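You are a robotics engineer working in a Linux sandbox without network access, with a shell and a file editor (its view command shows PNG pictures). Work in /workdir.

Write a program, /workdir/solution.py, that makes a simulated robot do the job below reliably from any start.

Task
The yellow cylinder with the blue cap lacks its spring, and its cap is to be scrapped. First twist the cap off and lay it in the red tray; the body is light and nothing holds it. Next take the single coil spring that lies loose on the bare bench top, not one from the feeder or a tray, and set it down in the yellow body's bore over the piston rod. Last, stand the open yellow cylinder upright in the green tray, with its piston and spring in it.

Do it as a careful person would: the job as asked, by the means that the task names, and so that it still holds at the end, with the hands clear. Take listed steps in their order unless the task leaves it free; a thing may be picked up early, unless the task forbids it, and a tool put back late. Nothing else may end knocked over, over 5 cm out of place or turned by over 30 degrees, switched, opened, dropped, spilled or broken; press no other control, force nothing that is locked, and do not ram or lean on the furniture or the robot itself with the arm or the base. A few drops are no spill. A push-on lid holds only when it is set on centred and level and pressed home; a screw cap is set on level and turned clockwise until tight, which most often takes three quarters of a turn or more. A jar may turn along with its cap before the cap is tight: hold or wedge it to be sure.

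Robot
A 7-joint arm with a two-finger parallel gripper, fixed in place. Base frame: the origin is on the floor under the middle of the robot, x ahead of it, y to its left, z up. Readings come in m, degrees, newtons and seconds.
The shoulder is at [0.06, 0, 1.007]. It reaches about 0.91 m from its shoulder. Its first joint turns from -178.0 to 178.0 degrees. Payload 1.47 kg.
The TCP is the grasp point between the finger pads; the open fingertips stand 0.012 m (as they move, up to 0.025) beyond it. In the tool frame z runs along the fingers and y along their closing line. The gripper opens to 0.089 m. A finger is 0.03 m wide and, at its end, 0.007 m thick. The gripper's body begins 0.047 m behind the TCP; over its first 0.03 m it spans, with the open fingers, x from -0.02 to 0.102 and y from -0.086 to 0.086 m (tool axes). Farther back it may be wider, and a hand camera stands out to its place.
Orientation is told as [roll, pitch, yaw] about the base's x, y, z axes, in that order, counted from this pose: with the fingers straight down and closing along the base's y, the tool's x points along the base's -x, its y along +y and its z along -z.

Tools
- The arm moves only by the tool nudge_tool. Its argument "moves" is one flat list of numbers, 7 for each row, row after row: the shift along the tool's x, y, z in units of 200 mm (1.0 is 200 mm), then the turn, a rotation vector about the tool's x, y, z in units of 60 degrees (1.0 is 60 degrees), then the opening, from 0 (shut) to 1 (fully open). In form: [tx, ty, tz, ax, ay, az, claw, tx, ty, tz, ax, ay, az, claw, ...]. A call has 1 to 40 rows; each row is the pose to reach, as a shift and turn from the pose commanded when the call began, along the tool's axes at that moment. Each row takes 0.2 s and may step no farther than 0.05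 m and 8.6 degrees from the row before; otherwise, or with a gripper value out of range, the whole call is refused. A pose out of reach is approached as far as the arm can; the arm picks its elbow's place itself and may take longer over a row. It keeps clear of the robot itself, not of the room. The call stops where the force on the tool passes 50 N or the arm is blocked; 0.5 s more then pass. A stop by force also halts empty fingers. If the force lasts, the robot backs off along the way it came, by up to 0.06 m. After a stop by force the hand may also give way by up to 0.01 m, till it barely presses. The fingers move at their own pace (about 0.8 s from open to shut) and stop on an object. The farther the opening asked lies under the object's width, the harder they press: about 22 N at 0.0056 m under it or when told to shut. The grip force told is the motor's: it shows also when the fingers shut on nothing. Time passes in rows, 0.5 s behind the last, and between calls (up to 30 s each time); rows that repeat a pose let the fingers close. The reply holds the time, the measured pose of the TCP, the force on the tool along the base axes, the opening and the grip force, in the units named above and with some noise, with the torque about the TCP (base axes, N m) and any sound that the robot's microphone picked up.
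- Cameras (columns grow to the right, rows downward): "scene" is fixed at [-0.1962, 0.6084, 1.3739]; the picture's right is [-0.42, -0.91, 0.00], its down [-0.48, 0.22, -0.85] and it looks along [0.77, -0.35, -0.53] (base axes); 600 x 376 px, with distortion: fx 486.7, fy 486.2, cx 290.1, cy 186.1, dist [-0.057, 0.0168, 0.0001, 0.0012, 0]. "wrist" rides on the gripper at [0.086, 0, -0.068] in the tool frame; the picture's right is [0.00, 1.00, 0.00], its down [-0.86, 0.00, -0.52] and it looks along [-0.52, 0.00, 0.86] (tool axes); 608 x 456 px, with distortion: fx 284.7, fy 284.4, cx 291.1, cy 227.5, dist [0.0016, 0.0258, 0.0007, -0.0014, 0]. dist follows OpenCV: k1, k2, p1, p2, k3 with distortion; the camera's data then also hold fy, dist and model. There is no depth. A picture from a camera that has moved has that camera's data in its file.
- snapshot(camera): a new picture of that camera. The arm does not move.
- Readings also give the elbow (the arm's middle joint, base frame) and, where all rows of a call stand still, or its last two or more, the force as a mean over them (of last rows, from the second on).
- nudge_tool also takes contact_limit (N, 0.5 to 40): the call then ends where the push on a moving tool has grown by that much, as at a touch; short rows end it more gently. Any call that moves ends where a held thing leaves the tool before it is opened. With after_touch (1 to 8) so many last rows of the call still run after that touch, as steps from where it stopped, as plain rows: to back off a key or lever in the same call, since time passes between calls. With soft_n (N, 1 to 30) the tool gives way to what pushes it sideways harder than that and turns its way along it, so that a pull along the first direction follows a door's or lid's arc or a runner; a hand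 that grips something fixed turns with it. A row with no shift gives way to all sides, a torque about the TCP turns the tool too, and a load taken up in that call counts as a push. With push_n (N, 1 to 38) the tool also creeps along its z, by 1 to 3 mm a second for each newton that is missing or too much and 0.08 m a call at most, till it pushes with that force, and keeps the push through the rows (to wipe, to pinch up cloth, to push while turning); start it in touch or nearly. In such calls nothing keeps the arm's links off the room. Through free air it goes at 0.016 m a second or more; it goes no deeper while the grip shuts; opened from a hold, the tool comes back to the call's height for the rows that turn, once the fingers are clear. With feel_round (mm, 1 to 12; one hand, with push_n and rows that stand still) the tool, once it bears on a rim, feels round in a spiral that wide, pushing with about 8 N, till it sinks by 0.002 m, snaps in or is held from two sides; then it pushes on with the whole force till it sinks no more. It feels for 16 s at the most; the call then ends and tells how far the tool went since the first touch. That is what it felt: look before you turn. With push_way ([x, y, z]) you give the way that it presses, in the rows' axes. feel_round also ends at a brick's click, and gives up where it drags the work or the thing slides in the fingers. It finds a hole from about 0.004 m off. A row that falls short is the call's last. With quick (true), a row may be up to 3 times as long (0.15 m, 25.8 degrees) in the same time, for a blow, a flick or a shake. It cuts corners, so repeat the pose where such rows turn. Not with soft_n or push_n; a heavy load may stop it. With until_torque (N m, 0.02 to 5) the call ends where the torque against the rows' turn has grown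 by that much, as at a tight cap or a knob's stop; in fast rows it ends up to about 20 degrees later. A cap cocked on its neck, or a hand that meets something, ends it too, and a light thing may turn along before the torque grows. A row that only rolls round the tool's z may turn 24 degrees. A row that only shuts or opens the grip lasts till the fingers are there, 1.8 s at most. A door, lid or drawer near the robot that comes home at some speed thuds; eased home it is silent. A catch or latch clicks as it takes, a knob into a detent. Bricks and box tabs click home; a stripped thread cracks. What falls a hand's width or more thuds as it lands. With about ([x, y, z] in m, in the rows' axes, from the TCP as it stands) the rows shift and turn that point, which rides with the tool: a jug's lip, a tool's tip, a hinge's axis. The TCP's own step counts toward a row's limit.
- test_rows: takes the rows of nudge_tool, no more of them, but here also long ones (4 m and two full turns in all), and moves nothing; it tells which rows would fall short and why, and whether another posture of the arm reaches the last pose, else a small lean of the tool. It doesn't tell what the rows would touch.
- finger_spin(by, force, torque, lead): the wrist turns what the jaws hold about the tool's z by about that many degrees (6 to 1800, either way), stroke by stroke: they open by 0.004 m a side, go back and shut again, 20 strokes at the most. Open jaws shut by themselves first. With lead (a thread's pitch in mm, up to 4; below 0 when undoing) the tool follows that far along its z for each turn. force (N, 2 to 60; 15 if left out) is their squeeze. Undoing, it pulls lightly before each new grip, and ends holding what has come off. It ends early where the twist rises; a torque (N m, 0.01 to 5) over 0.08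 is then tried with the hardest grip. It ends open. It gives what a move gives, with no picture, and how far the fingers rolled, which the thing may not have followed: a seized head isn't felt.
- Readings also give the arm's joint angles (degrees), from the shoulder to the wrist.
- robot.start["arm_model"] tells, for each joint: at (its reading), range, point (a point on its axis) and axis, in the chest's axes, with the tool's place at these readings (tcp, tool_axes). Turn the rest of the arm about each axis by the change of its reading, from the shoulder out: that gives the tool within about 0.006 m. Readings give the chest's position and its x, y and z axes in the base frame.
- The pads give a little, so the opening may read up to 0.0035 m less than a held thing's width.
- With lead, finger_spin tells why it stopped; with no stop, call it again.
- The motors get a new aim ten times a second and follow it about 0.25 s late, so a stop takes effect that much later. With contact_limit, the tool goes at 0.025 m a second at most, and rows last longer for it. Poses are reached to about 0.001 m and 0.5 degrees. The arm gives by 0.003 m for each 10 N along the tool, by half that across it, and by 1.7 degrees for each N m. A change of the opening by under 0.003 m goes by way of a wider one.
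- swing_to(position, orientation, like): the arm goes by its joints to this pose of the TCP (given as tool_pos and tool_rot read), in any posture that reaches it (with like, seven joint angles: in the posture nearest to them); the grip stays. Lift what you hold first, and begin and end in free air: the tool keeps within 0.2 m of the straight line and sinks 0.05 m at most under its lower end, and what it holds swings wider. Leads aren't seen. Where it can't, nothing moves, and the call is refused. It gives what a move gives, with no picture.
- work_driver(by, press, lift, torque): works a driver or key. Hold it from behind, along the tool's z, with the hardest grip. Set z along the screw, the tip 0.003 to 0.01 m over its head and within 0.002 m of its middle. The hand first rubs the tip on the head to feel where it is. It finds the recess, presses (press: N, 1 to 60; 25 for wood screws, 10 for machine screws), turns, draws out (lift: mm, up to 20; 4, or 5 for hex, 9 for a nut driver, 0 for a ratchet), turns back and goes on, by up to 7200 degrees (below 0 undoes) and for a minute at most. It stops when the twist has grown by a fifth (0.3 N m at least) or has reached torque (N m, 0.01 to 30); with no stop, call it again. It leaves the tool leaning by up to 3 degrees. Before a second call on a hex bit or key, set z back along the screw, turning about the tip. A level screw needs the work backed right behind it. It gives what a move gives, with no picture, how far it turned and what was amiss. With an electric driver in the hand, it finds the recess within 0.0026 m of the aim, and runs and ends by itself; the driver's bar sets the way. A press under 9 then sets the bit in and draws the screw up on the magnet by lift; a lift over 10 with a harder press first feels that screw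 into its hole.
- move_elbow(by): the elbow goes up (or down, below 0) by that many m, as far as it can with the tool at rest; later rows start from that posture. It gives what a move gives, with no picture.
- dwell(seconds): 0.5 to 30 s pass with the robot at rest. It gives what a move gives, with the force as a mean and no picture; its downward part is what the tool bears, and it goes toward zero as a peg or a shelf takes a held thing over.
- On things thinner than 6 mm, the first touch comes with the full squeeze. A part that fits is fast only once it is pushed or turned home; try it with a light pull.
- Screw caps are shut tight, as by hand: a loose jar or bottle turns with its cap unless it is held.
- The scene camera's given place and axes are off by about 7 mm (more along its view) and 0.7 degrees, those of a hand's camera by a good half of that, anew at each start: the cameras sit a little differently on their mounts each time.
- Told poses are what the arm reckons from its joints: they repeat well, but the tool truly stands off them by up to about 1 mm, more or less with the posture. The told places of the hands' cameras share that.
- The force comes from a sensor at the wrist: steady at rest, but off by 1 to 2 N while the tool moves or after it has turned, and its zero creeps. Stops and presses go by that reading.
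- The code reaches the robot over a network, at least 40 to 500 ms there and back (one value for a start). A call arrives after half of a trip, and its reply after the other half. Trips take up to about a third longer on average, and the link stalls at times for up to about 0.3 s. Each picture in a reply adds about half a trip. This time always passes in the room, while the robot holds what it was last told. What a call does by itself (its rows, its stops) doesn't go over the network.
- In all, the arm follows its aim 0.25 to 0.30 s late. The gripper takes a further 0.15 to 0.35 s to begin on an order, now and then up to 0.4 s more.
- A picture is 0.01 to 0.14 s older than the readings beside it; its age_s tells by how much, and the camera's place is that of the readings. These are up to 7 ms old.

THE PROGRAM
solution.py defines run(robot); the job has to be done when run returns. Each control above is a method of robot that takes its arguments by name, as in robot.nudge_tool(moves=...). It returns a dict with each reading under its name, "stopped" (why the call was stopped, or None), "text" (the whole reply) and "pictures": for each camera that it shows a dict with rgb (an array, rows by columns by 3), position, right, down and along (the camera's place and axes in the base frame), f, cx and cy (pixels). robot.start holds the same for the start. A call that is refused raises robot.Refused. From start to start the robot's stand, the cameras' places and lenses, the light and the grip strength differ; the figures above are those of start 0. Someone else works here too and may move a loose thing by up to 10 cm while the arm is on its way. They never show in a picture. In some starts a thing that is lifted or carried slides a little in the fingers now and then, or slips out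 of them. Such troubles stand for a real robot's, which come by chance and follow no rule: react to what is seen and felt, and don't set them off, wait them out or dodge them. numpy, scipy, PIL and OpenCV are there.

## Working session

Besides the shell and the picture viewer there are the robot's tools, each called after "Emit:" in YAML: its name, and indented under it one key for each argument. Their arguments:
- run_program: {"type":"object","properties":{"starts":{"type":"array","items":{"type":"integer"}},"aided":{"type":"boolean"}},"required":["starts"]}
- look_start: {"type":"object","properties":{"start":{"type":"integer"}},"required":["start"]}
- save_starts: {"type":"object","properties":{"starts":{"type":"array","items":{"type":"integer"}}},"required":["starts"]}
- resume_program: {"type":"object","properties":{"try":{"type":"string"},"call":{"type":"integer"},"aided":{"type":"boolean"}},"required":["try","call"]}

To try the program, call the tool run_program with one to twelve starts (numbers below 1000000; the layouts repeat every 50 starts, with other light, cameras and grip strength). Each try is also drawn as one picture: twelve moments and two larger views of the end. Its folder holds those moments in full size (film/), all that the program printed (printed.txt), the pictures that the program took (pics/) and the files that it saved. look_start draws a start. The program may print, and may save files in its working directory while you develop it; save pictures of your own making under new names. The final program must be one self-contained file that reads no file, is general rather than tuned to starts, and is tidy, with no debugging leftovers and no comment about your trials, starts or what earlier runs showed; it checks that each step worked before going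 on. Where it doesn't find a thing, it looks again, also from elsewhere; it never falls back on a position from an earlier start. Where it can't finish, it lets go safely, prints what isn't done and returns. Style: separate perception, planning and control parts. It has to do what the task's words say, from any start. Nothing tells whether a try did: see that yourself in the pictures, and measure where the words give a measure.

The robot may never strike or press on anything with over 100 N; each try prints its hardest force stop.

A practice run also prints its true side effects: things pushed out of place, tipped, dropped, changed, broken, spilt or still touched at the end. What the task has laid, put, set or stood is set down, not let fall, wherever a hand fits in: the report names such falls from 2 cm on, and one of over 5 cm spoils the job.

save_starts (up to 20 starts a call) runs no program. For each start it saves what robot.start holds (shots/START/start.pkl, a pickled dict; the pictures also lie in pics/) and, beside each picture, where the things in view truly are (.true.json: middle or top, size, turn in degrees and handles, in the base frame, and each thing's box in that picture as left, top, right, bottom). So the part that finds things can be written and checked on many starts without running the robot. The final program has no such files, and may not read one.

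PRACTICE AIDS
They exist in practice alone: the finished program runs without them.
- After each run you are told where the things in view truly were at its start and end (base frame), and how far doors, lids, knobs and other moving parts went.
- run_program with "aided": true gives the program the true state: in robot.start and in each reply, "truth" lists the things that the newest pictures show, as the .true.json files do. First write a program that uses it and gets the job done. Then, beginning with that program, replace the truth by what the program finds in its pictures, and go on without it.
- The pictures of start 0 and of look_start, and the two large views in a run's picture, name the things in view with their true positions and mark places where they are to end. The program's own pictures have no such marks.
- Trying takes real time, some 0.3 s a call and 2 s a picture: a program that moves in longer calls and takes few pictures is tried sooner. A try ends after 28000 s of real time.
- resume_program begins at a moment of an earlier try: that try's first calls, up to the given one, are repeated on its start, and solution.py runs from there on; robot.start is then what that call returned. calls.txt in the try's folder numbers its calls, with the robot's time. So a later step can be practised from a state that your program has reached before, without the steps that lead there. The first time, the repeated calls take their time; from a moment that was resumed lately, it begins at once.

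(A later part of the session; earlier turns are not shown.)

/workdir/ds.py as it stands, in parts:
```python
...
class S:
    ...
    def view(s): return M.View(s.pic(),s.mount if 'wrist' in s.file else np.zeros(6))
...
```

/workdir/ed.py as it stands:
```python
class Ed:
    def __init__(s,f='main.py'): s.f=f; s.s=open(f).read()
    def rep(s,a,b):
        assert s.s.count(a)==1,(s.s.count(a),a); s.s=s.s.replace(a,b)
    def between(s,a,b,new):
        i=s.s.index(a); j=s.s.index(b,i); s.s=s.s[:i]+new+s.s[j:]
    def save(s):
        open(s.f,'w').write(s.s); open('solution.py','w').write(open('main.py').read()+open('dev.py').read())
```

```bash
cd /workdir && sed -n 520,1190p main.py
```

```text
    return best


def clutter(view, points, own_shape):
    """Share of these points on the bench that are taken by anything but the given shape."""
    return 1 - view.at(view.bare | region(view, own_shape, 7), points).mean()


# ---------------------------------------------------------------------------------------------
# Control
# ---------------------------------------------------------------------------------------------

FINGERS_DOWN = np.diag([-1.0, 1.0, -1.0])


def upright_tool(yaw):
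    """Tool axes with the fingers straight down, turned by yaw degrees."""
    return turn(np.radians(yaw) * UP) @ FINGERS_DOWN


class Hand:
    """The arm with its gripper and cameras. Every move starts from the measured pose."""

    def __init__(self, robot):
        self.robot = robot
        self.reading = robot.start
        self.opening = min(self.width, FULL_OPENING)
        self.load = None                 # width of what is held
        self.mount = np.zeros(6)
        self.shoulder = np.array(robot.start["chest position"]) + robot.start["arm_model"]["point"][0]

    @property
    def place(self):
        return np.array(self.reading["tool_pos"])

    @property
    def axes(self):
        return Rotation.from_euler("xyz", self.reading["tool_rot"], degrees=True).as_matrix() @ FINGERS_DOWN

    @property
    def width(self):
        return self.reading["width"]

    def bearing(self, point):
        """Direction from the shoulder to the point, in degrees."""
        x, y, _ = point - self.shoulder
        return float(np.degrees(np.arctan2(y, x)))

    def picture(self, camera="wrist"):
        picture = self.robot.snapshot(camera=camera)["pictures"][camera]
        return View(picture, self.mount if camera == "wrist" else np.zeros(6))

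    def nudge(self, shift=NOTHING, spin=NOTHING, step=0.04, swing=8.0, hold=0, **options):
        """One call: a shift and a turn (rotation vector, degrees) along the base axes.

        Tells whether the call was stopped; raises Setback where the load has been lost.
        """
        shift, spin = self.axes.T @ shift, self.axes.T @ spin
        count = max(1, int(np.ceil(max(np.linalg.norm(shift) / step, np.linalg.norm(spin) / swing))))
        count = min(count, 40 - hold)
        shares = [row / count for row in range(1, count + 1)] + [1.0] * hold
        claw = self.opening / FULL_OPENING
        moves = [float(value) for share in shares for value in (*shift * share / 0.2, *spin * share / 60, claw)]
        self.reading = self.robot.nudge_tool(moves=moves, **options)
        stopped = self.reading["stopped"] or ""
        left = "left the tool" in stopped
        if self.load is not None and (left or self.width < self.load - 0.004):
            self.load = None
            raise Setback("the part slipped out of the fingers")
        return bool(stopped) and not left

    def go(self, place, axes, within=0.003, step=0.04, swing=8.0):
        """Move through free air, and correct till the measured pose is close; tells whether it is."""
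        for _ in range(6):
            shift = place - self.place
            spin = Rotation.from_matrix(axes @ self.axes.T).as_rotvec(degrees=True)
            if np.linalg.norm(spin) < 1.0:
                if np.linalg.norm(shift) < within:
                    return True
                if np.linalg.norm(shift) < 0.003:    # the joints stick, so that full corrections overshoot
                    shift, spin = 0.7 * shift, NOTHING
            if self.nudge(shift, spin, step, swing):
                raise Setback("the arm was stopped on its way: " + self.reading["stopped"])
            if "out of reach" in self.reading["text"] and np.linalg.norm(place - self.place) > 0.01:
                return False
        return np.linalg.norm(place - self.place) < within + 0.001

    def rise_to(self, z, step=0.01):
        if self.place[2] < z - 0.002:
            self.go(at_height(self.place, z), self.axes, within=0.002, step=step)

    def feel_down(self, z, force=2.0, step=0.003):
        """Go straight down to z or till something is touched; tells whether something was."""
        return self.nudge((z - self.place[2]) * UP, step=step, contact_limit=force)

    def set_opening(self, opening):
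        if opening != self.opening:
            self.opening = opening
            self.nudge(hold=2)

    def grip(self, least, most):
        """Squeeze what is between the fingers, which has to be of a width between these."""
        self.set_opening(least - 0.007)
        self.nudge()
        if not least < self.width < most:
            raise Setback(f"the fingers closed to {1000 * self.width:.0f} mm, which is not the part's width")
        self.load = self.width

    def release(self):
        self.load = None
        self.set_opening(min(self.width + 0.011, FULL_OPENING))

    def press_and_turn(self, force, degrees):
        """Bear down on what the fingertips touch, and turn it anticlockwise."""
        self.nudge(hold=4, push_n=force)
        self.nudge(spin=degrees * UP, swing=6.0, push_n=force)

    def take_plain_posture(self):
        """Where the arm is twisted, swing it to elbow up with room for the wrist to turn."""
        bearing = self.bearing(self.place)
        plain = [bearing, -10.0, 0.0, 110.0, 0.0, 80.0, -135.0]
        if np.abs(np.subtract(self.reading["joint angles"], plain)).max() > 60:
            self.reading = self.robot.swing_to(
                position=self.place.tolist(), orientation=[0.0, 0.0, bearing - 45], like=plain)


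# ---------------------------------------------------------------------------------------------
# Planning
# ---------------------------------------------------------------------------------------------

# Heights of the wrist camera over the bench.
FAR, MIDDLE, NEAR = 0.29, 0.225, 0.15
# The tool's yaw is counted from the bearing of the work, so that the wrist stays within its range.
USUAL_YAW, MIDDLE_YAW = -45, -180
GRIP_YAWS = (-45, -30, -60, -15, -75, -90, -105, -120, -135, -150, -165, -180)
# Views of the cap that fix the camera's mount: yaw, height over the cap, tool's x and y offset.
MOUNT_VIEWS = ((-25, 0.21, -0.03, 0.0), (-100, 0.21, 0.03, -0.05), (-170, 0.21, -0.06, 0.05),
               (-170, 0.135, -0.02, 0.0), (-95, 0.135, -0.06, 0.03), (-25, 0.135, -0.02, 0.0))
# Places to look for a missing thing from: degrees round the shoulder, metres towards it, yaw.
SEARCH_VIEWS = ((0, 0.0, -45), (-13, 0.02, -45), (13, 0.02, -45), (0, 0.08, -130),
                (-26, 0.04, -90), (26, 0.04, -90))
TWIST, TWIST_FORCE = 130, 25         # degrees and newtons; the cap comes free after a quarter turn
CARRY = 0.040                        # a carried part's foot clears the bench by this much
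CAP_GRIP, SPRING_GRIP, BODY_GRIP = 0.029, 0.0365, 0.028   # height of the TCP over the gripped part's foot
CAP_WIDTHS = (0.027, 0.043)          # a cap that lies upside down is held by its narrower skirt
SPRING_WIDTHS, BODY_WIDTHS = (0.015, 0.020), (0.037, 0.043)
ATTEMPTS = 6


class Job:
    """Does the three steps in order, and looks whether each holds."""

    def __init__(self, robot):
        self.hand = Hand(robot)
        self.bench = None
        self.places = {}                 # where each thing was last seen
        self.cap_level = None            # height of the cap's top while it sits on the body
        self.sightings = []
        self.cap_loose = self.cap_lifted = False
        self.lean = None                 # way that the spring leans, if it is caught in the bore's mouth
        self.snags = 0                   # how often in a row the fingers met something on their way down
        self.carried = None              # name of the held part, and the pose it was taken from
        self.steps = (("the cap is not in the red tray", self.cap_is_scrapped, self.scrap_cap),
                      ("the spring is not in the bore", self.spring_is_fitted, self.fit_spring),
                      ("the cylinder is not in the green tray", self.body_is_delivered, self.deliver_body))
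        self.open_points = [point for point, _, _ in self.steps]

    def do(self):
        """Go through the steps till one whole pass finds nothing left to do."""
        self.persist(self.survey)
        for _ in range(4):
            if not any([self.see_through(*step) for step in self.steps]):
                return

    def persist(self, action):
        for _ in range(ATTEMPTS):
            try:
                return action()
            except Setback as setback:
                print(f"Trying again: {setback}.")
                self.back_off()
        raise Unfinished("too many attempts failed")

    def see_through(self, point, holds, act):
        """Repeat a step till it is seen to hold; tells whether anything had to be done."""
        for attempt in range(ATTEMPTS + 1):
            if self.persist(holds):
                self.open_points = [other for other in self.open_points if other != point]
                return attempt > 0
            if point not in self.open_points:
                self.open_points.append(point)
            if attempt < ATTEMPTS:
                try:
                    act()
                except Setback as setback:
                    print(f"Trying again: {setback}.")
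                    self.back_off()
        raise Unfinished("too many attempts failed")

    def back_off(self):
        """Put a held part back where it was taken, let go, and lift the hand clear."""
        hand = self.hand
        if self.carried and hand.load is not None:
            _, place, axes = self.carried
            try:
                if apart(hand.place, place) > 0.003:
                    hand.rise_to(place[2] + CARRY)
                    hand.go(at_height(place, hand.place[2]), axes)
                hand.feel_down(self.bench + FINGERTIP)
            except Setback as setback:
                print(f"While putting it back: {setback}.")
        if self.carried:
            self.places[self.carried[0]] = at_height(hand.place, self.bench)
        self.carried = None
        if hand.reading["grip_force"] > 2:
            hand.release()
        hand.load = None
        if self.bench is not None:
            hand.rise_to(self.bench + NEAR - CAMERA_BACK)

    # Looking

    def tool_for(self, place, yaw=USUAL_YAW):
        return upright_tool(self.hand.bearing(place) + yaw)

    def yaws_along(self, way, place):
        """The one or two yaws within the wrist's range that set the tool's x along this level line."""
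        direction = np.degrees(np.arctan2(way[1], way[0])) - self.hand.bearing(place)
        return [yaw for yaw in direction % 180 - np.array([180, 360]) if -350 < yaw < -10]

    def look(self, place, height, axes=None, beyond=0.0):
        """A picture with the TCP over place, or that far beyond it, and the camera at this height."""
        hand, z = self.hand, self.bench + height - CAMERA_BACK
        axes = self.tool_for(place) if axes is None else axes
        hand.rise_to(min(z, self.bench + NEAR - CAMERA_BACK))
        hand.go(at_height(place - beyond * axes[:, 0], z), axes, within=0.005)
        return hand.picture()

    def spot(self, name, view):
        """The named thing in this view, if it is near enough to where it was to be the same one."""
        guess = self.places[name]
        if name == "cap":
            caps = loose_caps_in(view) if self.cap_lifted else caps_in(view, self.cap_level)
            return nearest([cap for cap in caps if -0.02 < cap.place[2] - self.bench < 0.06], guess, 0.2)
        if name == "body":
            return nearest(bodies_in(view, self.bench), guess, 0.17)
        if name == "spring":
            return find_spring(view, self.bench, guess, 0.3)
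        return nearest(trays_in(view, name.split()[0], self.bench), guess, 0.5)

    def search_views(self, guess):
        hand = self.hand
        for index, (degrees, inward, yaw) in enumerate(SEARCH_VIEWS):
            reach = at_height(guess - hand.shoulder, 0)
            place = hand.shoulder + turn(np.radians(degrees) * UP) @ reach * (1 - inward / np.linalg.norm(reach))
            yield self.look(place, FAR, self.tool_for(place, yaw))
            if index == 0:
                yield hand.picture("scene")

    def search(self, name):
        if self.carried:
            raise Setback(f"the {name} is no longer in view")
        for view in self.search_views(self.places[name]):
            thing = self.spot(name, view)
            if thing:
                return thing
        raise Setback(f"the {name} was not found")

    def locate(self, name, height, axes=None, steady=0.003, beyond=0.0):
        """Follow a thing till a look from above finds it where it was last seen."""
        for _ in range(8):
            view = self.look(self.places[name], height, axes, beyond)
            thing = self.spot(name, view)
            settled = thing and apart(thing.place, self.places[name]) < steady
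            self.places[name] = (thing or self.search(name)).place
            if settled:
                return thing, view
        raise Setback(f"the {name} is not seen at rest")

    def locate_from_overhead(self, name):
        """Like locate, but with the camera itself over the thing, where no neighbour hides it."""
        return self.locate(name, MIDDLE, self.tool_for(self.places[name], -90), steady=0.02, beyond=0.07)

    def freest_poses(self, view, place, own_shape, spots, offsets=(0.0,), yaws=GRIP_YAWS):
        """Tool axes and offsets along the tool's x, ranked by how bare the bench is under the spots."""
        def cost(pose):
            axes, offset = pose
            points = at_height(place, self.bench) + (spots + [offset, 0]) @ axes[:, :2].T
            return round(20 * clutter(view, points, own_shape))

        return sorted(((self.tool_for(place, yaw), offset) for offset in offsets for yaw in yaws), key=cost)

    def grip_pose(self, view, place, radius, height, offsets=(0.0,), yaws=GRIP_YAWS):
        """The freest pose for the open fingers round a part, or the next one after each snag."""
        fingers = np.array([(x, side * (radius + y)) for x in (-0.016, -0.008, 0, 0.008, 0.016)
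                            for y in (0.005, 0.010, 0.015, 0.020, 0.025) for side in (-1, 1)])
        shape = drum(at_height(place, self.bench + height), height, radius)
        poses = self.freest_poses(view, place, shape, fingers, offsets, yaws)
        return poses[self.snags % len(poses)]

    def approach(self, name, radius, height, offsets=(0.0,)):
        """Hover close over a part with the fingers open and turned to where there is room.

        Gives the part, the tool's axes and the offset of the grip along the tool's x.
        """
        self.hand.set_opening(2 * radius + 0.012)
        for _ in range(4):
            rough, view = self.locate_from_overhead(name)
            axes, offset = self.grip_pose(view, rough.place, radius, height, offsets)
            thing, _ = self.locate(name, NEAR, axes)
            if apart(thing.place, rough.place) < 0.01:
< truncated lines 312-356 >
...step=0.025)
            view = hand.picture()
            sag = clearance(view)
            seen = self.spot(tray, view)
            if seen:
                self.places[tray] = seen.place
                if apart(seen.place, hand.place) < 0.006:
                    break
            elif apart(self.places[tray], hand.place) < 0.006:
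                raise Setback(f"the {tray} is no longer in view")
        else:
            raise Setback(f"the {tray} is not seen at rest")
        floor = self.bench + TRAY_FLOOR + over_floor
        if not hand.feel_down(floor - 0.006) or hand.place[2] > floor + sag + 0.012:
            raise Setback(f"the {name} did not come to rest on the floor of the {tray}")
        self.let_go()

    # Getting to know the bench

    def survey(self):
        hand = self.hand
        cap = self.first_sight()
        hand.take_plain_posture()
        self.bench = cap[2] - BODY_H - CAP_RIM
        self.places["cap"] = cap
        hand.go(at_height(cap, max(hand.place[2] - 0.06, cap[2] + 0.2)), self.tool_for(cap), within=0.01)
        seen = nearest(caps_in(hand.picture()), cap, 0.17)
        if not seen:
            self.bench = None
            raise Setback("the capped cylinder is not where it first seemed to be")
        self.settle_cap(seen.place)
        hand.set_opening(0.018)
        self.fix_mount()
        for name in ("red tray", "green tray", "spring"):
            self.places[name] = self.places["cap"]

    def first_sight(self):
        """Roughly where the capped cylinder's top is, from here or from a sweep round the shoulder."""
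        hand = self.hand
        start = hand.place - hand.shoulder
        for degrees in (0, 30, 60, 30, 0, -30, -60):
            place = hand.shoulder + turn(np.radians(degrees) * UP) @ start
            if apart(place, hand.place) > 0.01:
                hand.take_plain_posture()
                hand.go(place, self.tool_for(place), within=0.02)
            for camera in ("wrist", "scene"):
                cap = find_capped_cylinder(hand.picture(camera))
                if cap:
                    return cap.place
        raise Unfinished("no yellow cylinder with a blue cap was found")

    def settle_cap(self, top):
        """Take over a new estimate of the top of the cap while that sits on the body."""
        self.places["cap"], self.bench = top, top[2] - BODY_H - CAP_RIM

    def fix_mount(self):
        """View the cap from all round to learn how the wrist camera really sits."""
        hand, self.sightings = self.hand, []
        for index in range(4 * len(MOUNT_VIEWS)):
            yaw, height, x, y = MOUNT_VIEWS[index % len(MOUNT_VIEWS)]
            top = self.places["cap"]
            axes = self.tool_for(top, yaw)
            view = self.look(top + axes @ [x, y, 0], height + BODY_H + CAP_RIM, axes)
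            cap = self.spot("cap", view)
            if not cap or cap.detail.seen < 0.9:
                self.places["cap"] = at_height((cap or self.search("cap")).place, top[2])
                continue
            self.sightings.append((view.picture, cap.detail.edges))
            mount, top, misfit = fit_mount(self.sightings, top, level_known=False)
            if misfit > 0.9 or np.linalg.norm(mount[:3]) > 0.02:
                self.sightings, mount, top = [], np.zeros(6), cap.place
            hand.mount = mount
            self.settle_cap(top)
            if len(self.sightings) == len(MOUNT_VIEWS):
                self.cap_level = top[2]
                return
        raise Setback("the views of the cap do not agree")

    # Step 1: the cap

    def cap_is_scrapped(self):
        tray, view = self.locate("red tray", MIDDLE, steady=0.01)
        return self.cap_lifted and any(tray_holds(tray, cap.place, 0.006) and abs(cap.place[2] - self.bench) < TRAY_H
                                       for cap in loose_caps_in(view))

    def scrap_cap(self):
        hand = self.hand
        over_foot = self.take_fallen_cap() if self.cap_lifted else self.take_mounted_cap()
        self.cap_lifted = True
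        hand.rise_to(hand.place[2] + 0.012, step=0.003)
        if apart(hand.place, self.places["body"]) < 0.005 and not body_stands_at(hand.picture(), self.places["body"]):
            self.cap_loose = self.cap_lifted = False
            raise Setback("the body came up with the cap")
        self.set_in_tray("red tray", over_foot, lambda view: 0.0)

    def take_mounted_cap(self):
        """Twist the cap free and grip its rim; gives the TCP's height over its foot.

        The fingertips bear down on the cap as they turn it, so that the bench holds the body.
        """
        hand = self.hand
        self.touch_cap()
        if not self.cap_loose:
            hand.press_and_turn(TWIST_FORCE, TWIST)
            self.cap_loose = True
        hand.rise_to(self.cap_level + FINGERTIP + 0.025, step=0.005)
        cap, axes, _ = self.approach("cap", BODY_R, BODY_H + CAP_RIM)
        self.places["body"] = at_height(cap.place, self.bench)
        self.take("cap", cap.place + (CAP_GRIP - CAP_H) * UP, axes, CAP_WIDTHS,
                  lambda view: nearest(caps_in(view, self.cap_level), cap.place, 0.004))
        return CAP_GRIP

    def touch_cap(self):
        """Stand the nearly shut fingertips on the middle of the cap, which gives its true height."""
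        hand = self.hand
        hand.set_opening(0.018)
        rough, _ = self.locate("cap", MIDDLE, steady=0.02)
        axes = self.tool_for(rough.place, USUAL_YAW if self.cap_loose else -20 - TWIST)
        top = self.locate("cap", rough.place[2] - self.bench + 0.14, axes)[0].place
        hand.go(top + (FINGERTIP + 0.018) * UP, axes, within=0.001)
        if not nearest(caps_in(hand.picture(), top[2]), top, 0.005):
            raise Setback("the cap has moved")
        if not hand.feel_down(top[2] + FINGERTIP - 0.015, force=3.0, step=0.002):
            raise Setback("the fingertips did not meet the cap")
        self.cap_level = hand.place[2] - FINGERTIP
        if self.sightings:
            top = at_height(top, self.cap_level)
            hand.mount = fit_mount(self.sightings, top, level_known=True)[0]
            self.sightings = []
            self.settle_cap(top)

    def take_fallen_cap(self):
        """Grip the cap across its level diameter, however it lies; gives the TCP's height over its foot."""
        hand = self.hand
        hand.set_opening(2 * CAP_R + 0.012)
        cap, view = self.locate_from_overhead("cap")
        leaning = cap.detail is not None
        yaws = self.yaws_along(cap.detail, cap.place) if leaning else GRIP_YAWS
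        axes, offset = self.grip_pose(view, cap.place, CAP_R, CAP_H, (0.0, 0.006, -0.006, 0.012, -0.012), yaws)
        on_body = apart(cap.place, self.places["body"]) < RIM_R
        ground = self.bench + (BODY_H if on_body else TRAY_FLOOR * leaning)
        self.hover(cap.place, axes)
        self.take("cap", at_height(cap.place + offset * axes[:, 0], ground + FINGERTIP), axes, CAP_WIDTHS,
                  lambda view: nearest(loose_caps_in(view), cap.place, 0.012))
        return FINGERTIP + (0.004 if on_body else TRAY_FLOOR * leaning)

    # Step 2: the spring

    def spring_is_fitted(self):
        self.locate("body", MIDDLE, steady=0.02)
        view = self.look(self.places["body"], NEAR, beyond=0.035)
        body = self.spot("body", view)
        if not body:
            raise Setback("the body has moved")
        self.places["body"], self.lean = body.place, spring_lean(view, body.place)
        return spring_is_seated(view, body.place)

    def fit_spring(self):
        if self.lean is None:
            self.insert_spring()
        else:
            self.right_caught_spring()

    def right_caught_spring(self):
        """Close the fingers along the spring's lean, which stands it up over the bore, and lower it."""
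        hand = self.hand
        axes = self.tool_for(self.places["body"], self.yaws_along(np.cross(UP, self.lean), self.places["body"])[0])
        hand.set_opening(2 * BODY_R)
        body, _ = self.locate("body", NEAR, axes)
        self.take("spring", body.place + 0.001 * self.lean + (ROD_H + 0.002 + FINGERTIP) * UP, axes,
                  SPRING_WIDTHS, lambda view: body_stands_at(view, body.place))
        hand.feel_down(hand.place[2] - 0.005, step=0.001)
        self.let_go()

    def insert_spring(self):
        hand = self.hand
        body, view = self.locate("body", MIDDLE, steady=0.02)
        behind = np.array([(x, y) for x in (-0.03, -0.04, -0.05, -0.06) for y in (-0.025, -0.012, 0, 0.012, 0.025)])
        fitting, _ = self.freest_poses(view, body.place, drum(body.place + BODY_H * UP, BODY_H), behind)[0]
        gripped = self.take_spring()
        for back in (0.0012, 0.0, 0.0025, -0.0012, 0.004):
            foot = self.bring_spring(fitting, gripped)
            if self.ease_spring_in(fitting, foot, back):
                self.let_go()
                hand.rise_to(hand.place[2] + 0.02, step=0.004)
                return
        raise Setback("the spring would not go into the bore")

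    def take_spring(self):
        """Grip the loose spring by its top coils and lift it a little; gives its foot in tool axes."""
        hand = self.hand
        hand.set_opening(2 * SPRING_R + 0.012)
        for _ in range(3):
            spring, view = self.locate_from_overhead("spring")
            self.places.setdefault("free spot", spring.place)
            if spring.axis @ UP > 0.5:
                break
            self.stand_spring_up(spring, view)
        else:
            raise Setback("the spring keeps falling over")
        spring, axes, offset = self.approach("spring", SPRING_R, SPRING_H, offsets=(0.0, 0.006, -0.006))
        if spring.match < SPRING_MATCH:
            self.places["spring"] = self.places["body"]
            raise Setback("what looked like the spring is something else")
        self.take("spring", at_height(spring.place + offset * axes[:, 0], self.bench + SPRING_GRIP), axes,
                  SPRING_WIDTHS, lambda view: spring_is_at(view, spring))
        foot = np.array([-offset, 0.0, hand.place[2] - self.bench])
        hand.rise_to(hand.place[2] + 0.008, step=0.004)
        return self.spring_foot(hand.picture(), foot)

    def stand_spring_up(self, spring, view):
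        """Take the lying spring by one end, tip it past its balance, and set it down on the other."""
        hand = self.hand
        yaws = self.yaws_along(spring.axis, spring.place)
        axes, offset = self.grip_pose(view, spring.place, SPRING_R, SPRING_H, (0.011,), yaws)
        grip = at_height(spring.place + offset * axes[:, 0], self.bench + FINGERTIP + 0.002)
        self.hover(grip, axes)
        self.take("spring", grip, axes, SPRING_WIDTHS, lambda view: spring_is_at(view, spring))

        over = at_height(self.places["free spot"], grip[2] + CARRY)
        level = self.tool_for(over, MIDDLE_YAW)
        hand.rise_to(over[2])
        hand.go(over, level, step=0.025)
        if not hand.go(over - 0.02 * UP, level @ turn([0, np.radians(60), 0])):
            raise Setback("the hand cannot lean far enough here")
        hand.feel_down(self.bench + FINGERTIP)
        self.let_go()
        hand.rise_to(over[2])
        hand.go(over + 0.02 * UP, level)

    def spring_foot(self, view, expected):
        """The middle of the held spring's lower end, in tool axes."""
        hand = self.hand
        spring = fit_spring(view, hand.place + hand.axes @ expected + SPRING_H / 2 * UP, 0.006)
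        if spring.match < SPRING_MATCH:
            raise Setback("the spring sits askew in the fingers")
        return np.array([*(hand.axes.T @ (spring.place - hand.place))[:2], expected[2]])

    def bring_spring(self, axes, gripped):
        """Hold the spring just beyond the body, so that one picture shows both; gives its foot."""
        hand = self.hand
        for _ in range(5):
            body = self.places["body"]
            z = body[2] + CARRY + gripped[2]
            hand.rise_to(z)
            hand.go(at_height(body - 0.04 * axes[:, 0], z), axes, step=0.025)
            view = hand.picture()
            foot = self.spring_foot(view, gripped)
            if apart(foot, gripped) > 0.002:
                raise Setback("the spring has slid in the fingers")
            self.places["body"] = (self.spot("body", view) or self.search("body")).place
            if apart(body, self.places["body"]) < 0.003:
                return foot
        raise Setback("the body is not seen at rest")

    def ease_spring_in(self, axes, foot, back):
        """Dip the leaning spring's low edge into the bore, draw it to the wall, right it and lower it.

        The spring starts back of the bore's middle by that much. Tells whether it went in.
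        """
        hand, body = self.hand, self.places["body"]
        ahead = -axes[:, 0]
        leaning = turn(np.radians(10) * np.cross(UP, ahead)) @ axes
        above = body + 0.031 * UP - back * ahead - leaning @ foot
        hand.go(above + 0.005 * UP, leaning, step=0.02)
        hand.go(above, leaning, within=0.0004)
        seen = fit_body(hand.picture(), body, 0.004)
        if not seen or apart(seen.place, body) > 0.0015:
            return False
        hand.feel_down(hand.place[2] - 0.013, step=0.001)
        if (hand.place + hand.axes @ foot)[2] > body[2] + ROD_H - 0.0012:
            return False
        hand.nudge(0.003 * ahead + 0.0003 * UP, step=0.0007)
        hand.nudge(0.0015 * ahead - 0.004 * UP, step=0.0007, contact_limit=3.0)
        hand.nudge((leaning - axes) @ foot, -10 * np.cross(UP, ahead), swing=2.5)
        hand.feel_down(hand.place[2] - 0.010, step=0.001)
        return (hand.place + hand.axes @ foot)[2] < body[2] + BORE_H - 0.004

    # Step 3: the body

    def body_is_delivered(self):
        tray, view = self.locate("green tray", MIDDLE, steady=0.01)
        return any(tray_holds(tray, body.place, 0.8 * BODY_R) for body in bodies_in(view, self.bench))

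    def deliver_body(self):
        hand = self.hand
        body, axes, _ = self.approach("body", BODY_R, BODY_H)
        self.take("body", body.place + BODY_GRIP * UP, axes, BODY_WIDTHS,
                  lambda view: body_stands_at(view, body.place))
        over_foot = hand.place[2] - body.place[2]

        def sag(view):
            return max(body_sag(view, hand.place - over_foot * UP) or 0.0, 0.0)

        self.set_in_tray("green tray", over_foot, sag)


def run(robot):
    job = Job(robot)
    reason = "the last check kept failing"
    try:
        job.do()
    except (Unfinished, Setback, robot.Refused) as error:
        reason = error
        try:
            job.back_off()
        except (Setback, robot.Refused) as second:
            print(f"The hand could not be lifted clear: {second}.")
    if job.open_points:
        print(f"Not done, as {reason}: {'; '.join(job.open_points)}.")
    else:
        print("Done: the cap lies in the red tray, and the cylinder with its spring stands in the green tray.")
```

```bash
cd /workdir && cat dev.py && cat mk.sh && cat t30.py && cat ds.py && cat crop.py && cat sm.py && cat lv.sh
```

```text
# ---- dev logging ----
import functools as _ft, time as _time, traceback as _tb
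_LOG=open('log.txt','w')
def _log(*a): _LOG.write(' '.join(str(x) for x in a)+'\n'); _LOG.flush()
np.set_printoptions(precision=4,suppress=True,linewidth=250)
_N=[0]
def _short(r):
    if isinstance(r,Thing): return f"Thing({r.place},{(round(r.detail.seen,2),round(float(r.detail.agree),2)) if isinstance(r.detail,Fit) else np.round(r.detail,3) if r.detail is not None else None})"
    if isinstance(r,Spring): return f"Thing({r.place},{r.match:.3f}) ax{np.round(r.axis,2)}"
    if isinstance(r,tuple): return '('+','.join(_short(x) for x in r)+')'
    if isinstance(r,View): return 'view'
    if isinstance(r,np.ndarray) and r.shape==(3,3): return 'R%s'%np.round(Rotation.from_matrix(r@FINGERS_DOWN).as_euler('xyz',degrees=True))
    return str(r)
def _wrap(owner,name,show=lambda a:''):
    f=getattr(owner,name) if owner else globals()[name]
    @_ft.wraps(f)
    def g(*a,**k):
        try: r=f(*a,**k)
        except Exception as e: _log('   !!',name,repr(e)[:150]); raise
        _log('   >',name,show(a),_short(r)); return r
    if owner: setattr(owner,name,g)
    else: globals()[name]=g
for _n in ('fit_mount','body_sag','body_stands_at','spring_is_seated','find_capped_cylinder'): _wrap(None,_n)
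_wrap(None,'spring_is_at')
_wrap(Job,'spot',lambda a:a[1])
for _n in ('approach','take_fallen_cap','stand_spring_up','right_caught_spring','spring_foot','ease_spring_in','cap_is_scrapped','spring_is_fitted','body_is_delivered','scrap_cap','fit_spring','deliver_body','touch_cap','survey'): _wrap(Job,_n)
INJECT=[]
import random as _rnd, os as _os
_rnd.seed(_os.urandom(8)); _JOB=[]; _INJ=[_rnd.choice(INJECT)] if INJECT else []
_ji=Job.__init__
def _jinit(s,r): _ji(s,r); _JOB.append(s)
Job.__init__=_jinit
def _put_near(job,r):
    """dev: set the spring down next to the tray, the body or the bench's edge"""
    h=job.hand; home=job.carried[1]; body=job.places['body']; u=np.array([1,-1,0])/2**.5; v=np.array([1,1,0])/2**.5
    tray=body+0.2*u; T=[t for t in r.start['truth'] if t['name']=='good tray']
    if T: tray=np.array(T[0].get('centre',T[0].get('top')))
    kind=_rnd.choice(GAPKINDS); gap=_rnd.uniform(0.007,0.014)
    if kind=='trayu': p=tray-u*(0.06+SPRING_R+gap)+v*_rnd.uniform(-.05,.04); n=u
    if kind=='trayv': p=tray-v*(0.055+SPRING_R+gap)+u*_rnd.uniform(-.06,-.02); n=v
    if kind=='body':
        a=np.radians(_rnd.uniform(-170,20)); n=np.array([np.cos(a),np.sin(a),0]); p=body+n*(BODY_R+SPRING_R+gap)
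    if kind=='edge': p=body+u*_rnd.uniform(0.03,0.13)-v*(EDGE-SPRING_R-gap); n=v
    _log('   INJECT gap',kind,round(gap,4),p)
    yaw=(np.degrees(np.arctan2(n[1],n[0]))-h.bearing(p)+10)%180-190; ax=job.tool_for(p,yaw)
    h.go(at_height(h.place,h.place[2]),job.tool_for(h.place,-90)); h.go(at_height(p,h.place[2]),ax,within=0.001); h.feel_down(job.bench+0.03); job.let_go(); h.rise_to(job.bench+0.1)
    h.go(h.place,job.tool_for(h.place,-90)); job.places['spring']=at_height(home,job.bench)
    raise Setback('dev: spring put near '+kind)
_SKIP=[]; GAPKINDS=['trayv','body','edge','edge']; EDGE=0.12
def _inject(r,k):
    job=_JOB[0]; rows=np.array(k['moves']).reshape(-1,7)
    if _INJ==['gap'] and job.carried and job.carried[0]=='spring' and np.hypot(*rows[-1,:2])*0.2>0.03:
        _INJ.pop(); _put_near(job,r); return
    if _INJ==['perch'] and job.carried and job.carried[0]=='spring' and 'contact_limit' in k and job.hand.axes[2,2]>-0.995:
        _INJ.pop(); claw=rows[-1,6]; o=(job.hand.width+0.006)/0.089; d=[_rnd.uniform(-.003,.003)/.2,_rnd.uniform(-.003,.003)/.2]; _log('   INJECT perch',np.array(d)*200)
        r.nudge_tool(moves=[*d,-_rnd.uniform(0,0.02),0,0,0,claw]); r.nudge_tool(moves=[0,0,0,0,0,0,o]*4)
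        k.pop('contact_limit'); k['moves']=[0,0,-0.1,0,0,0,o]*3+[0,0,-0.1,0,0,0,claw]*4
        return
    if not (_INJ and job.carried and job.carried[0]==_INJ[0].rstrip('!') and np.hypot(*rows[-1,:2])*0.2>0.03): return
    if _INJ[0][:3]=='cap' and not _SKIP and _rnd.random()<0.55: _SKIP.append(1); return
    kind=_INJ.pop(); claw=rows[-1,6]; j=_rnd.randrange(len(rows)); _log('   INJECT',kind,j,len(rows))
    tilt=_rnd.uniform(13,17)*_rnd.choice((-1,1))*('!' in kind)
    if '!!' in kind:
        j=min(j,max(len(rows)-3,0)) if _SKIP else j
        r.nudge_tool(moves=rows[:j+1].ravel().tolist()); a=_rnd.uniform(50,80)/60; o=(job.hand.width+0.006)/0.089
        r.nudge_tool(moves=[0,0,-0.05,0,0,0,claw]); r.nudge_tool(moves=[x for i in range(1,11) for x in (0,0,0,0,a*i/10,0,claw)])
        r.nudge_tool(moves=[0,0,0,0,0,0,o]*4); r.nudge_tool(moves=[x for i in range(1,11) for x in (0,0,0,0,-a*i/10,0,o)])
        k['moves']=[0,0,0,0,0,0,claw]*4; return
    rows=rows[:j+1]; r.nudge_tool(moves=rows.ravel().tolist())
    if tilt: r.nudge_tool(moves=[0,0,0,0,tilt/120,0,claw,0,0,0,0,tilt/60,0,claw])
    o=(job.hand.width+0.006)/0.089
    r.nudge_tool(moves=[0,0,0,0,0,0,o]*4)
    k['moves']=[0,0,-0.03,0,-tilt/120,0,o,0,0,-0.03,0,-tilt/60,0,o]+[0,0,-0.03,0,-tilt/60,0,claw]*4
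class _Robot:
    def __init__(s,r): s.r=r; s.start=r.start; s.Refused=r.Refused
    def __getattr__(s,n):
        def g(**k):
            if n=='nudge_tool': _inject(s.r,k)
            r=getattr(s.r,n)(**k); _N[0]+=1
            if n=='snapshot':
                tr=''
                if 'truth' in r:
                    for nm in ('finished narrow-bore cylinder','cylinder cap','coil spring'):
                        t=[x for x in r['truth'] if x['name']==nm]
                        if t: t=min(t,key=lambda t:np.linalg.norm(t['centre'][:2])); tr+=f" {nm.split()[-1]}{t['centre']}t{t.get('tilt')}"
                _log(_N[0],'snap',k['camera'],tr)
            else: _log(_N[0],n[:5],'t',r['t'],r['tool_pos'],r['tool_rot'],'F',r['force'],'w',r['width'],'g',r['grip_force'],'J',[round(r['joint angles'][i]) for i in (0,2,6)],{a:b for a,b in k.items() if a!='moves'} or '',(r['stopped'] or '')[:70],r.get('sound',''))
            return r
        return g
_run=run
def run(robot):
    t=_time.process_time()
    try: _run(_Robot(robot))
    except Exception: _log(_tb.format_exc()); raise
    _log('cpu',_time.process_time()-t)
#!/bin/sh
# mk.sh "['spring']" : dev solution with forced drops
cd /workdir; cat main.py dev.py | sed "s/^INJECT=\[\]/INJECT=${1:-[]}/" > solution.py; grep ^INJECT solution.py
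from ds import *
np.set_printoptions(precision=1,suppress=True)
E=[]
for run in runs('02[57]'):
    for s in shots(run):
        t=s.truth.get('cap')
        if t is None or s.n<46 or s.n>100 or 'wrist' not in s.file or s.pos is None or t[2]>0.812: continue
        v=s.view(); c=M.nearest(M.loose_caps_in(v),t,0.05)
        if not c: continue
        px=v.pixels(t)
        if not (40<px[0]<560 and 35<px[1]<300): continue
        E.append((float(s.tilt['cap']),v.place[2]-s.bench,M.apart(v.place,t),*(1000*(c.place-t)),c.detail is not None,s.w))
E=np.array(E)
for name,m in (('flat',E[:,0]<10),('upside',E[:,0]>170),('lean',(E[:,0]>20)&(E[:,0]<160))):
    for hn,h in (('high',E[:,1]>0.19),('low',(E[:,1]<0.12)&(E[:,7]>0.045))):
        A=E[m&h]
        if len(A): print(name,hn,len(A),'xy',np.percentile(np.hypot(A[:,3],A[:,4]),[50,90,100]),'z',np.percentile(A[:,5],[0,10,50,90,100]),'tilted',A[A[:,2]<0.05,6])
"""dataset of logged snapshots: for s in shots('020_start27'): s.view(), s.pos, s.R, s.truth, s.lines"""
import re,glob,json,numpy as np,cv2
from scipy.spatial.transform import Rotation
import main as M
class S:
    def pic(s):
        j=json.load(open(s.file[:-4]+'.json')); j['rgb']=cv2.imread(s.file)[...,::-1].copy(); return j
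    def view(s): return M.View(s.pic(),s.mount if 'wrist' in s.file else np.zeros(6))
def nums(t): return np.array([float(x) for x in re.findall(r'-?\d+\.?\d*(?:e-?\d+)?',t)])
def shots(run):
    d='/workdir/runs/'+run
    files=[f for f in sorted(glob.glob(d+'/pics/*.png')) if '/000_' not in f]
    out=[];mount=np.zeros(6);pos=R=w=None;bench=0.79
    for l in open(d+'/log.txt'):
        m=re.match(r'(\d+) (\w+)',l)
        if m and m[2]=='snap':
            s=S();s.run=run;s.n=int(m[1]);s.file=files[len(out)] if len(out)<len(files) else None;s.mount=mount;s.pos=pos;s.R=R;s.w=w;s.lines=[];s.bench=bench
            s.truth={k:nums(v) for k,v in re.findall(r'(\w+)\[([^\]]*)\]',l)};s.tilt={k:v for k,v in re.findall(r'(\w+)\[[^\]]*\]t(\S+)',l)}
            out.append(s)
        elif m:
            b=re.findall(r'\[([^\]]*)\]',l);pos=nums(b[0]);R=Rotation.from_euler('xyz',nums(b[1]),degrees=True).as_matrix()@M.FINGERS_DOWN;w=float(re.search(r' w (\S+)',l)[1])
        else:
            if 'fit_mount' in l:
                b=re.findall(r'\[([^\]]*)\]',l);mount=nums(b[0]);bench=nums(b[1])[2]-0.029
            if out: out[-1].lines.append(l.strip())
    return out
def runs(pat='0[12][0-9]'): return [d.split('/')[-1] for d in sorted(glob.glob('/workdir/runs/'+pat+'_*')) if int(d.split('/')[-1][:3])>=18]
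"""crop.py out thing half zoom run:n,n run:n ..."""
from ds import *
import sys
out,thing,half,zoom=sys.argv[1],sys.argv[2],int(sys.argv[3]),int(sys.argv[4]); T=[]
for a in sys.argv[5:]:
    run,ns=a.split(':'); ns=[int(n) for n in ns.split(',')]
    for s in shots(run):
        if s.n not in ns: continue
        v=s.view(); x,y=v.pixels(s.truth[thing]); im=np.clip(v.rgb*170,0,255).astype(np.uint8)
        c=cv2.resize(cv2.getRectSubPix(im,(2*half,2*half),(float(x),float(y))),None,fx=zoom,fy=zoom,interpolation=cv2.INTER_CUBIC)
        cv2.putText(c,run[9:]+':'+str(s.n),(2,12),0,0.45,(255,0,0),1); T.append(c)
k=min(len(T),1200//(2*half*zoom))
while len(T)%k: T.append(0*T[0])
cv2.imwrite(out,np.vstack([np.hstack(T[i:i+k]) for i in range(0,len(T),k)])[...,::-1])
import sys,glob,re,os
pre=sys.argv[1] if len(sys.argv)>1 else sorted(glob.glob('runs/*'))[-1].split('/')[1][:3]
for d in sorted(glob.glob(f'runs/{pre}_*'),key=lambda d:int(d.split('start')[1])):
    L=open(d+'/log.txt').read().split('\n'); n=0; ev=[]
    for l in L:
        m=re.match(r'(\d+) ',l)
        if m: n=int(m[1])
        if '!!' in l or 'Traceback' in l: ev.append(f'{n}:'+l.strip()[3:90])
        if re.search(r'spot (cap|body|spring) None',l): ev.append(f'{n}:'+l.strip()[2:])
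        if 'ease_spring_in  False' in l: ev.append(f'{n}:ease False')
        m=re.search(r'body_sag  (0\.00[3-9]|0\.0[1-9])',l)
        if m: ev.append(f'{n}:sag {m[1]}')
        m=re.search(r'freest_tool  R\[.* (-\d\d+)\.\]',l)
        if m and int(m[1])<-20: ev.append(f'{n}:yaw {m[1]}')
    P=open(d+'/printed.txt').read().strip().split('\n')
    print(d[5:],n,'|',P[-1][:40],'|',' ; '.join(ev)[:700])
# lv.sh run from to
awk -v a=$2 -v b=$3 '/^[0-9]+ /{n=$1} n>=a && n<=b' runs/$1/log.txt | sed -E 's/ F \[[^]]*\]//; s/nudge t [0-9.]+ //; s/ J \[[^]]*\]//; s/snap wrist //; s/cylinder/B/; s/, /,/g; s/stopped in row [0-9]+: the force.*/TOUCH/; s/([0-9]\.[0-9]{4})[0-9]+/\1/g' | cut -c1-140
```

```bash
cd /workdir && sed -n 826,882p main.py
```

```text
        for _ in range(4):
            rough, view = self.locate_from_overhead(name)
            axes, offset = self.grip_pose(view, rough.place, radius, height, offsets)
            thing, _ = self.locate(name, NEAR, axes)
            if apart(thing.place, rough.place) < 0.01:
                return thing, axes, offset
        raise Setback(f"the {name} is not seen at rest")

    # Handling

    def hover(self, place, axes):
        """Come down close over place, and turn to any axes by way of the middle of the wrist's range."""
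        hand = self.hand
        hand.go(at_height(place, hand.place[2]), self.tool_for(place, MIDDLE_YAW), within=0.01)
        hand.go(at_height(place, self.bench + NEAR - CAMERA_BACK), axes)

    def take(self, name, place, axes, widths, still_there):
        """Lower the open fingers round a part till the TCP is at place, look once more, and grip."""
        hand = self.hand
        if not hand.go(at_height(place, hand.place[2]), axes, within=0.001):
            raise Setback(f"the {name} is out of reach")
        if hand.feel_down(place[2] + 0.001, force=3.0, step=0.005):
            self.snags += 1
            raise Setback(f"the fingers met something on their way down to the {name}")
        self.snags = 0
        hand.go(place, axes, within=0.0008)
        if not still_there(hand.picture()):
            raise Setback(f"the {name} has moved")
        hand.grip(*widths)
        self.carried = name, hand.place, axes

    def let_go(self):
        self.places[self.carried[0]], self.carried = at_height(self.hand.place, self.bench), None
        self.hand.release()

    def set_in_tray(self, tray, over_floor, clearance):
        """Carry the held part to the tray's middle and set it down there.

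        over_floor is the TCP's height over the part's foot when it was gripped; clearance() looks
        at the part and gives how much farther down it hangs by now.
        """
        hand, name = self.hand, self.carried[0]
        sag = 0.0
        for _ in range(10):
            goal = at_height(self.places[tray], self.bench + CARRY + over_floor + sag)
            hand.rise_to(goal[2])
            way = at_height(goal - hand.place, 0)
            if np.linalg.norm(way) > 0.14:
                goal = goal - 0.11 * way / np.linalg.norm(way)
            hand.go(goal, self.tool_for(goal), step=0.025)
            view = hand.picture()
            sag = clearance(view)
            seen = self.spot(tray, view)
            if seen:
                self.places[tray] = seen.place
                if apart(seen.place, hand.place) < 0.006:
                    break
```

```bash
cd /workdir && cat > e8.py <<'EOF'
from ed import Ed
e=Ed()
e.rep("""        length, width = np.ptp(rays @ along), np.ptp(rays @ across)
""","""        length, width = np.ptp(rays @ np.array([along, across]).T, axis=0) + 1.2 / view.focal[0]
""")
e.save()
EOF
PYTHONPATH=. python3 e8.py && time python3 t30.py
```

```text
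flat high 11 xy [2.  2.9 3.1] z [2.2 3.1 3.8 6.  6.6] tilted [0. 0.]
flat low 1 xy [3.2 3.2 3.2] z [3.8 3.8 3.8 3.8 3.8] tilted []
upside high 16 xy [1.  2.1 2.6] z [-6.7 -5.3 -3.8  0.9  3.5] tilted [0. 0. 0.]
upside low 2 xy [1.5 1.7 1.8] z [-2.  -1.9 -1.6 -1.4 -1.3] tilted []
lean high 45 xy [1.7 3.8 5. ] z [-10.6  -7.5  -3.5  -0.1   2. ] tilted []
real	0m9.302s
user	0m9.730s
sys	0m0.302s
```

```bash
cd /workdir && ./mk.sh "['cap','cap!','cap!!','cap!!']"
```

```text
INJECT=['cap','cap!','cap!!','cap!!']
```

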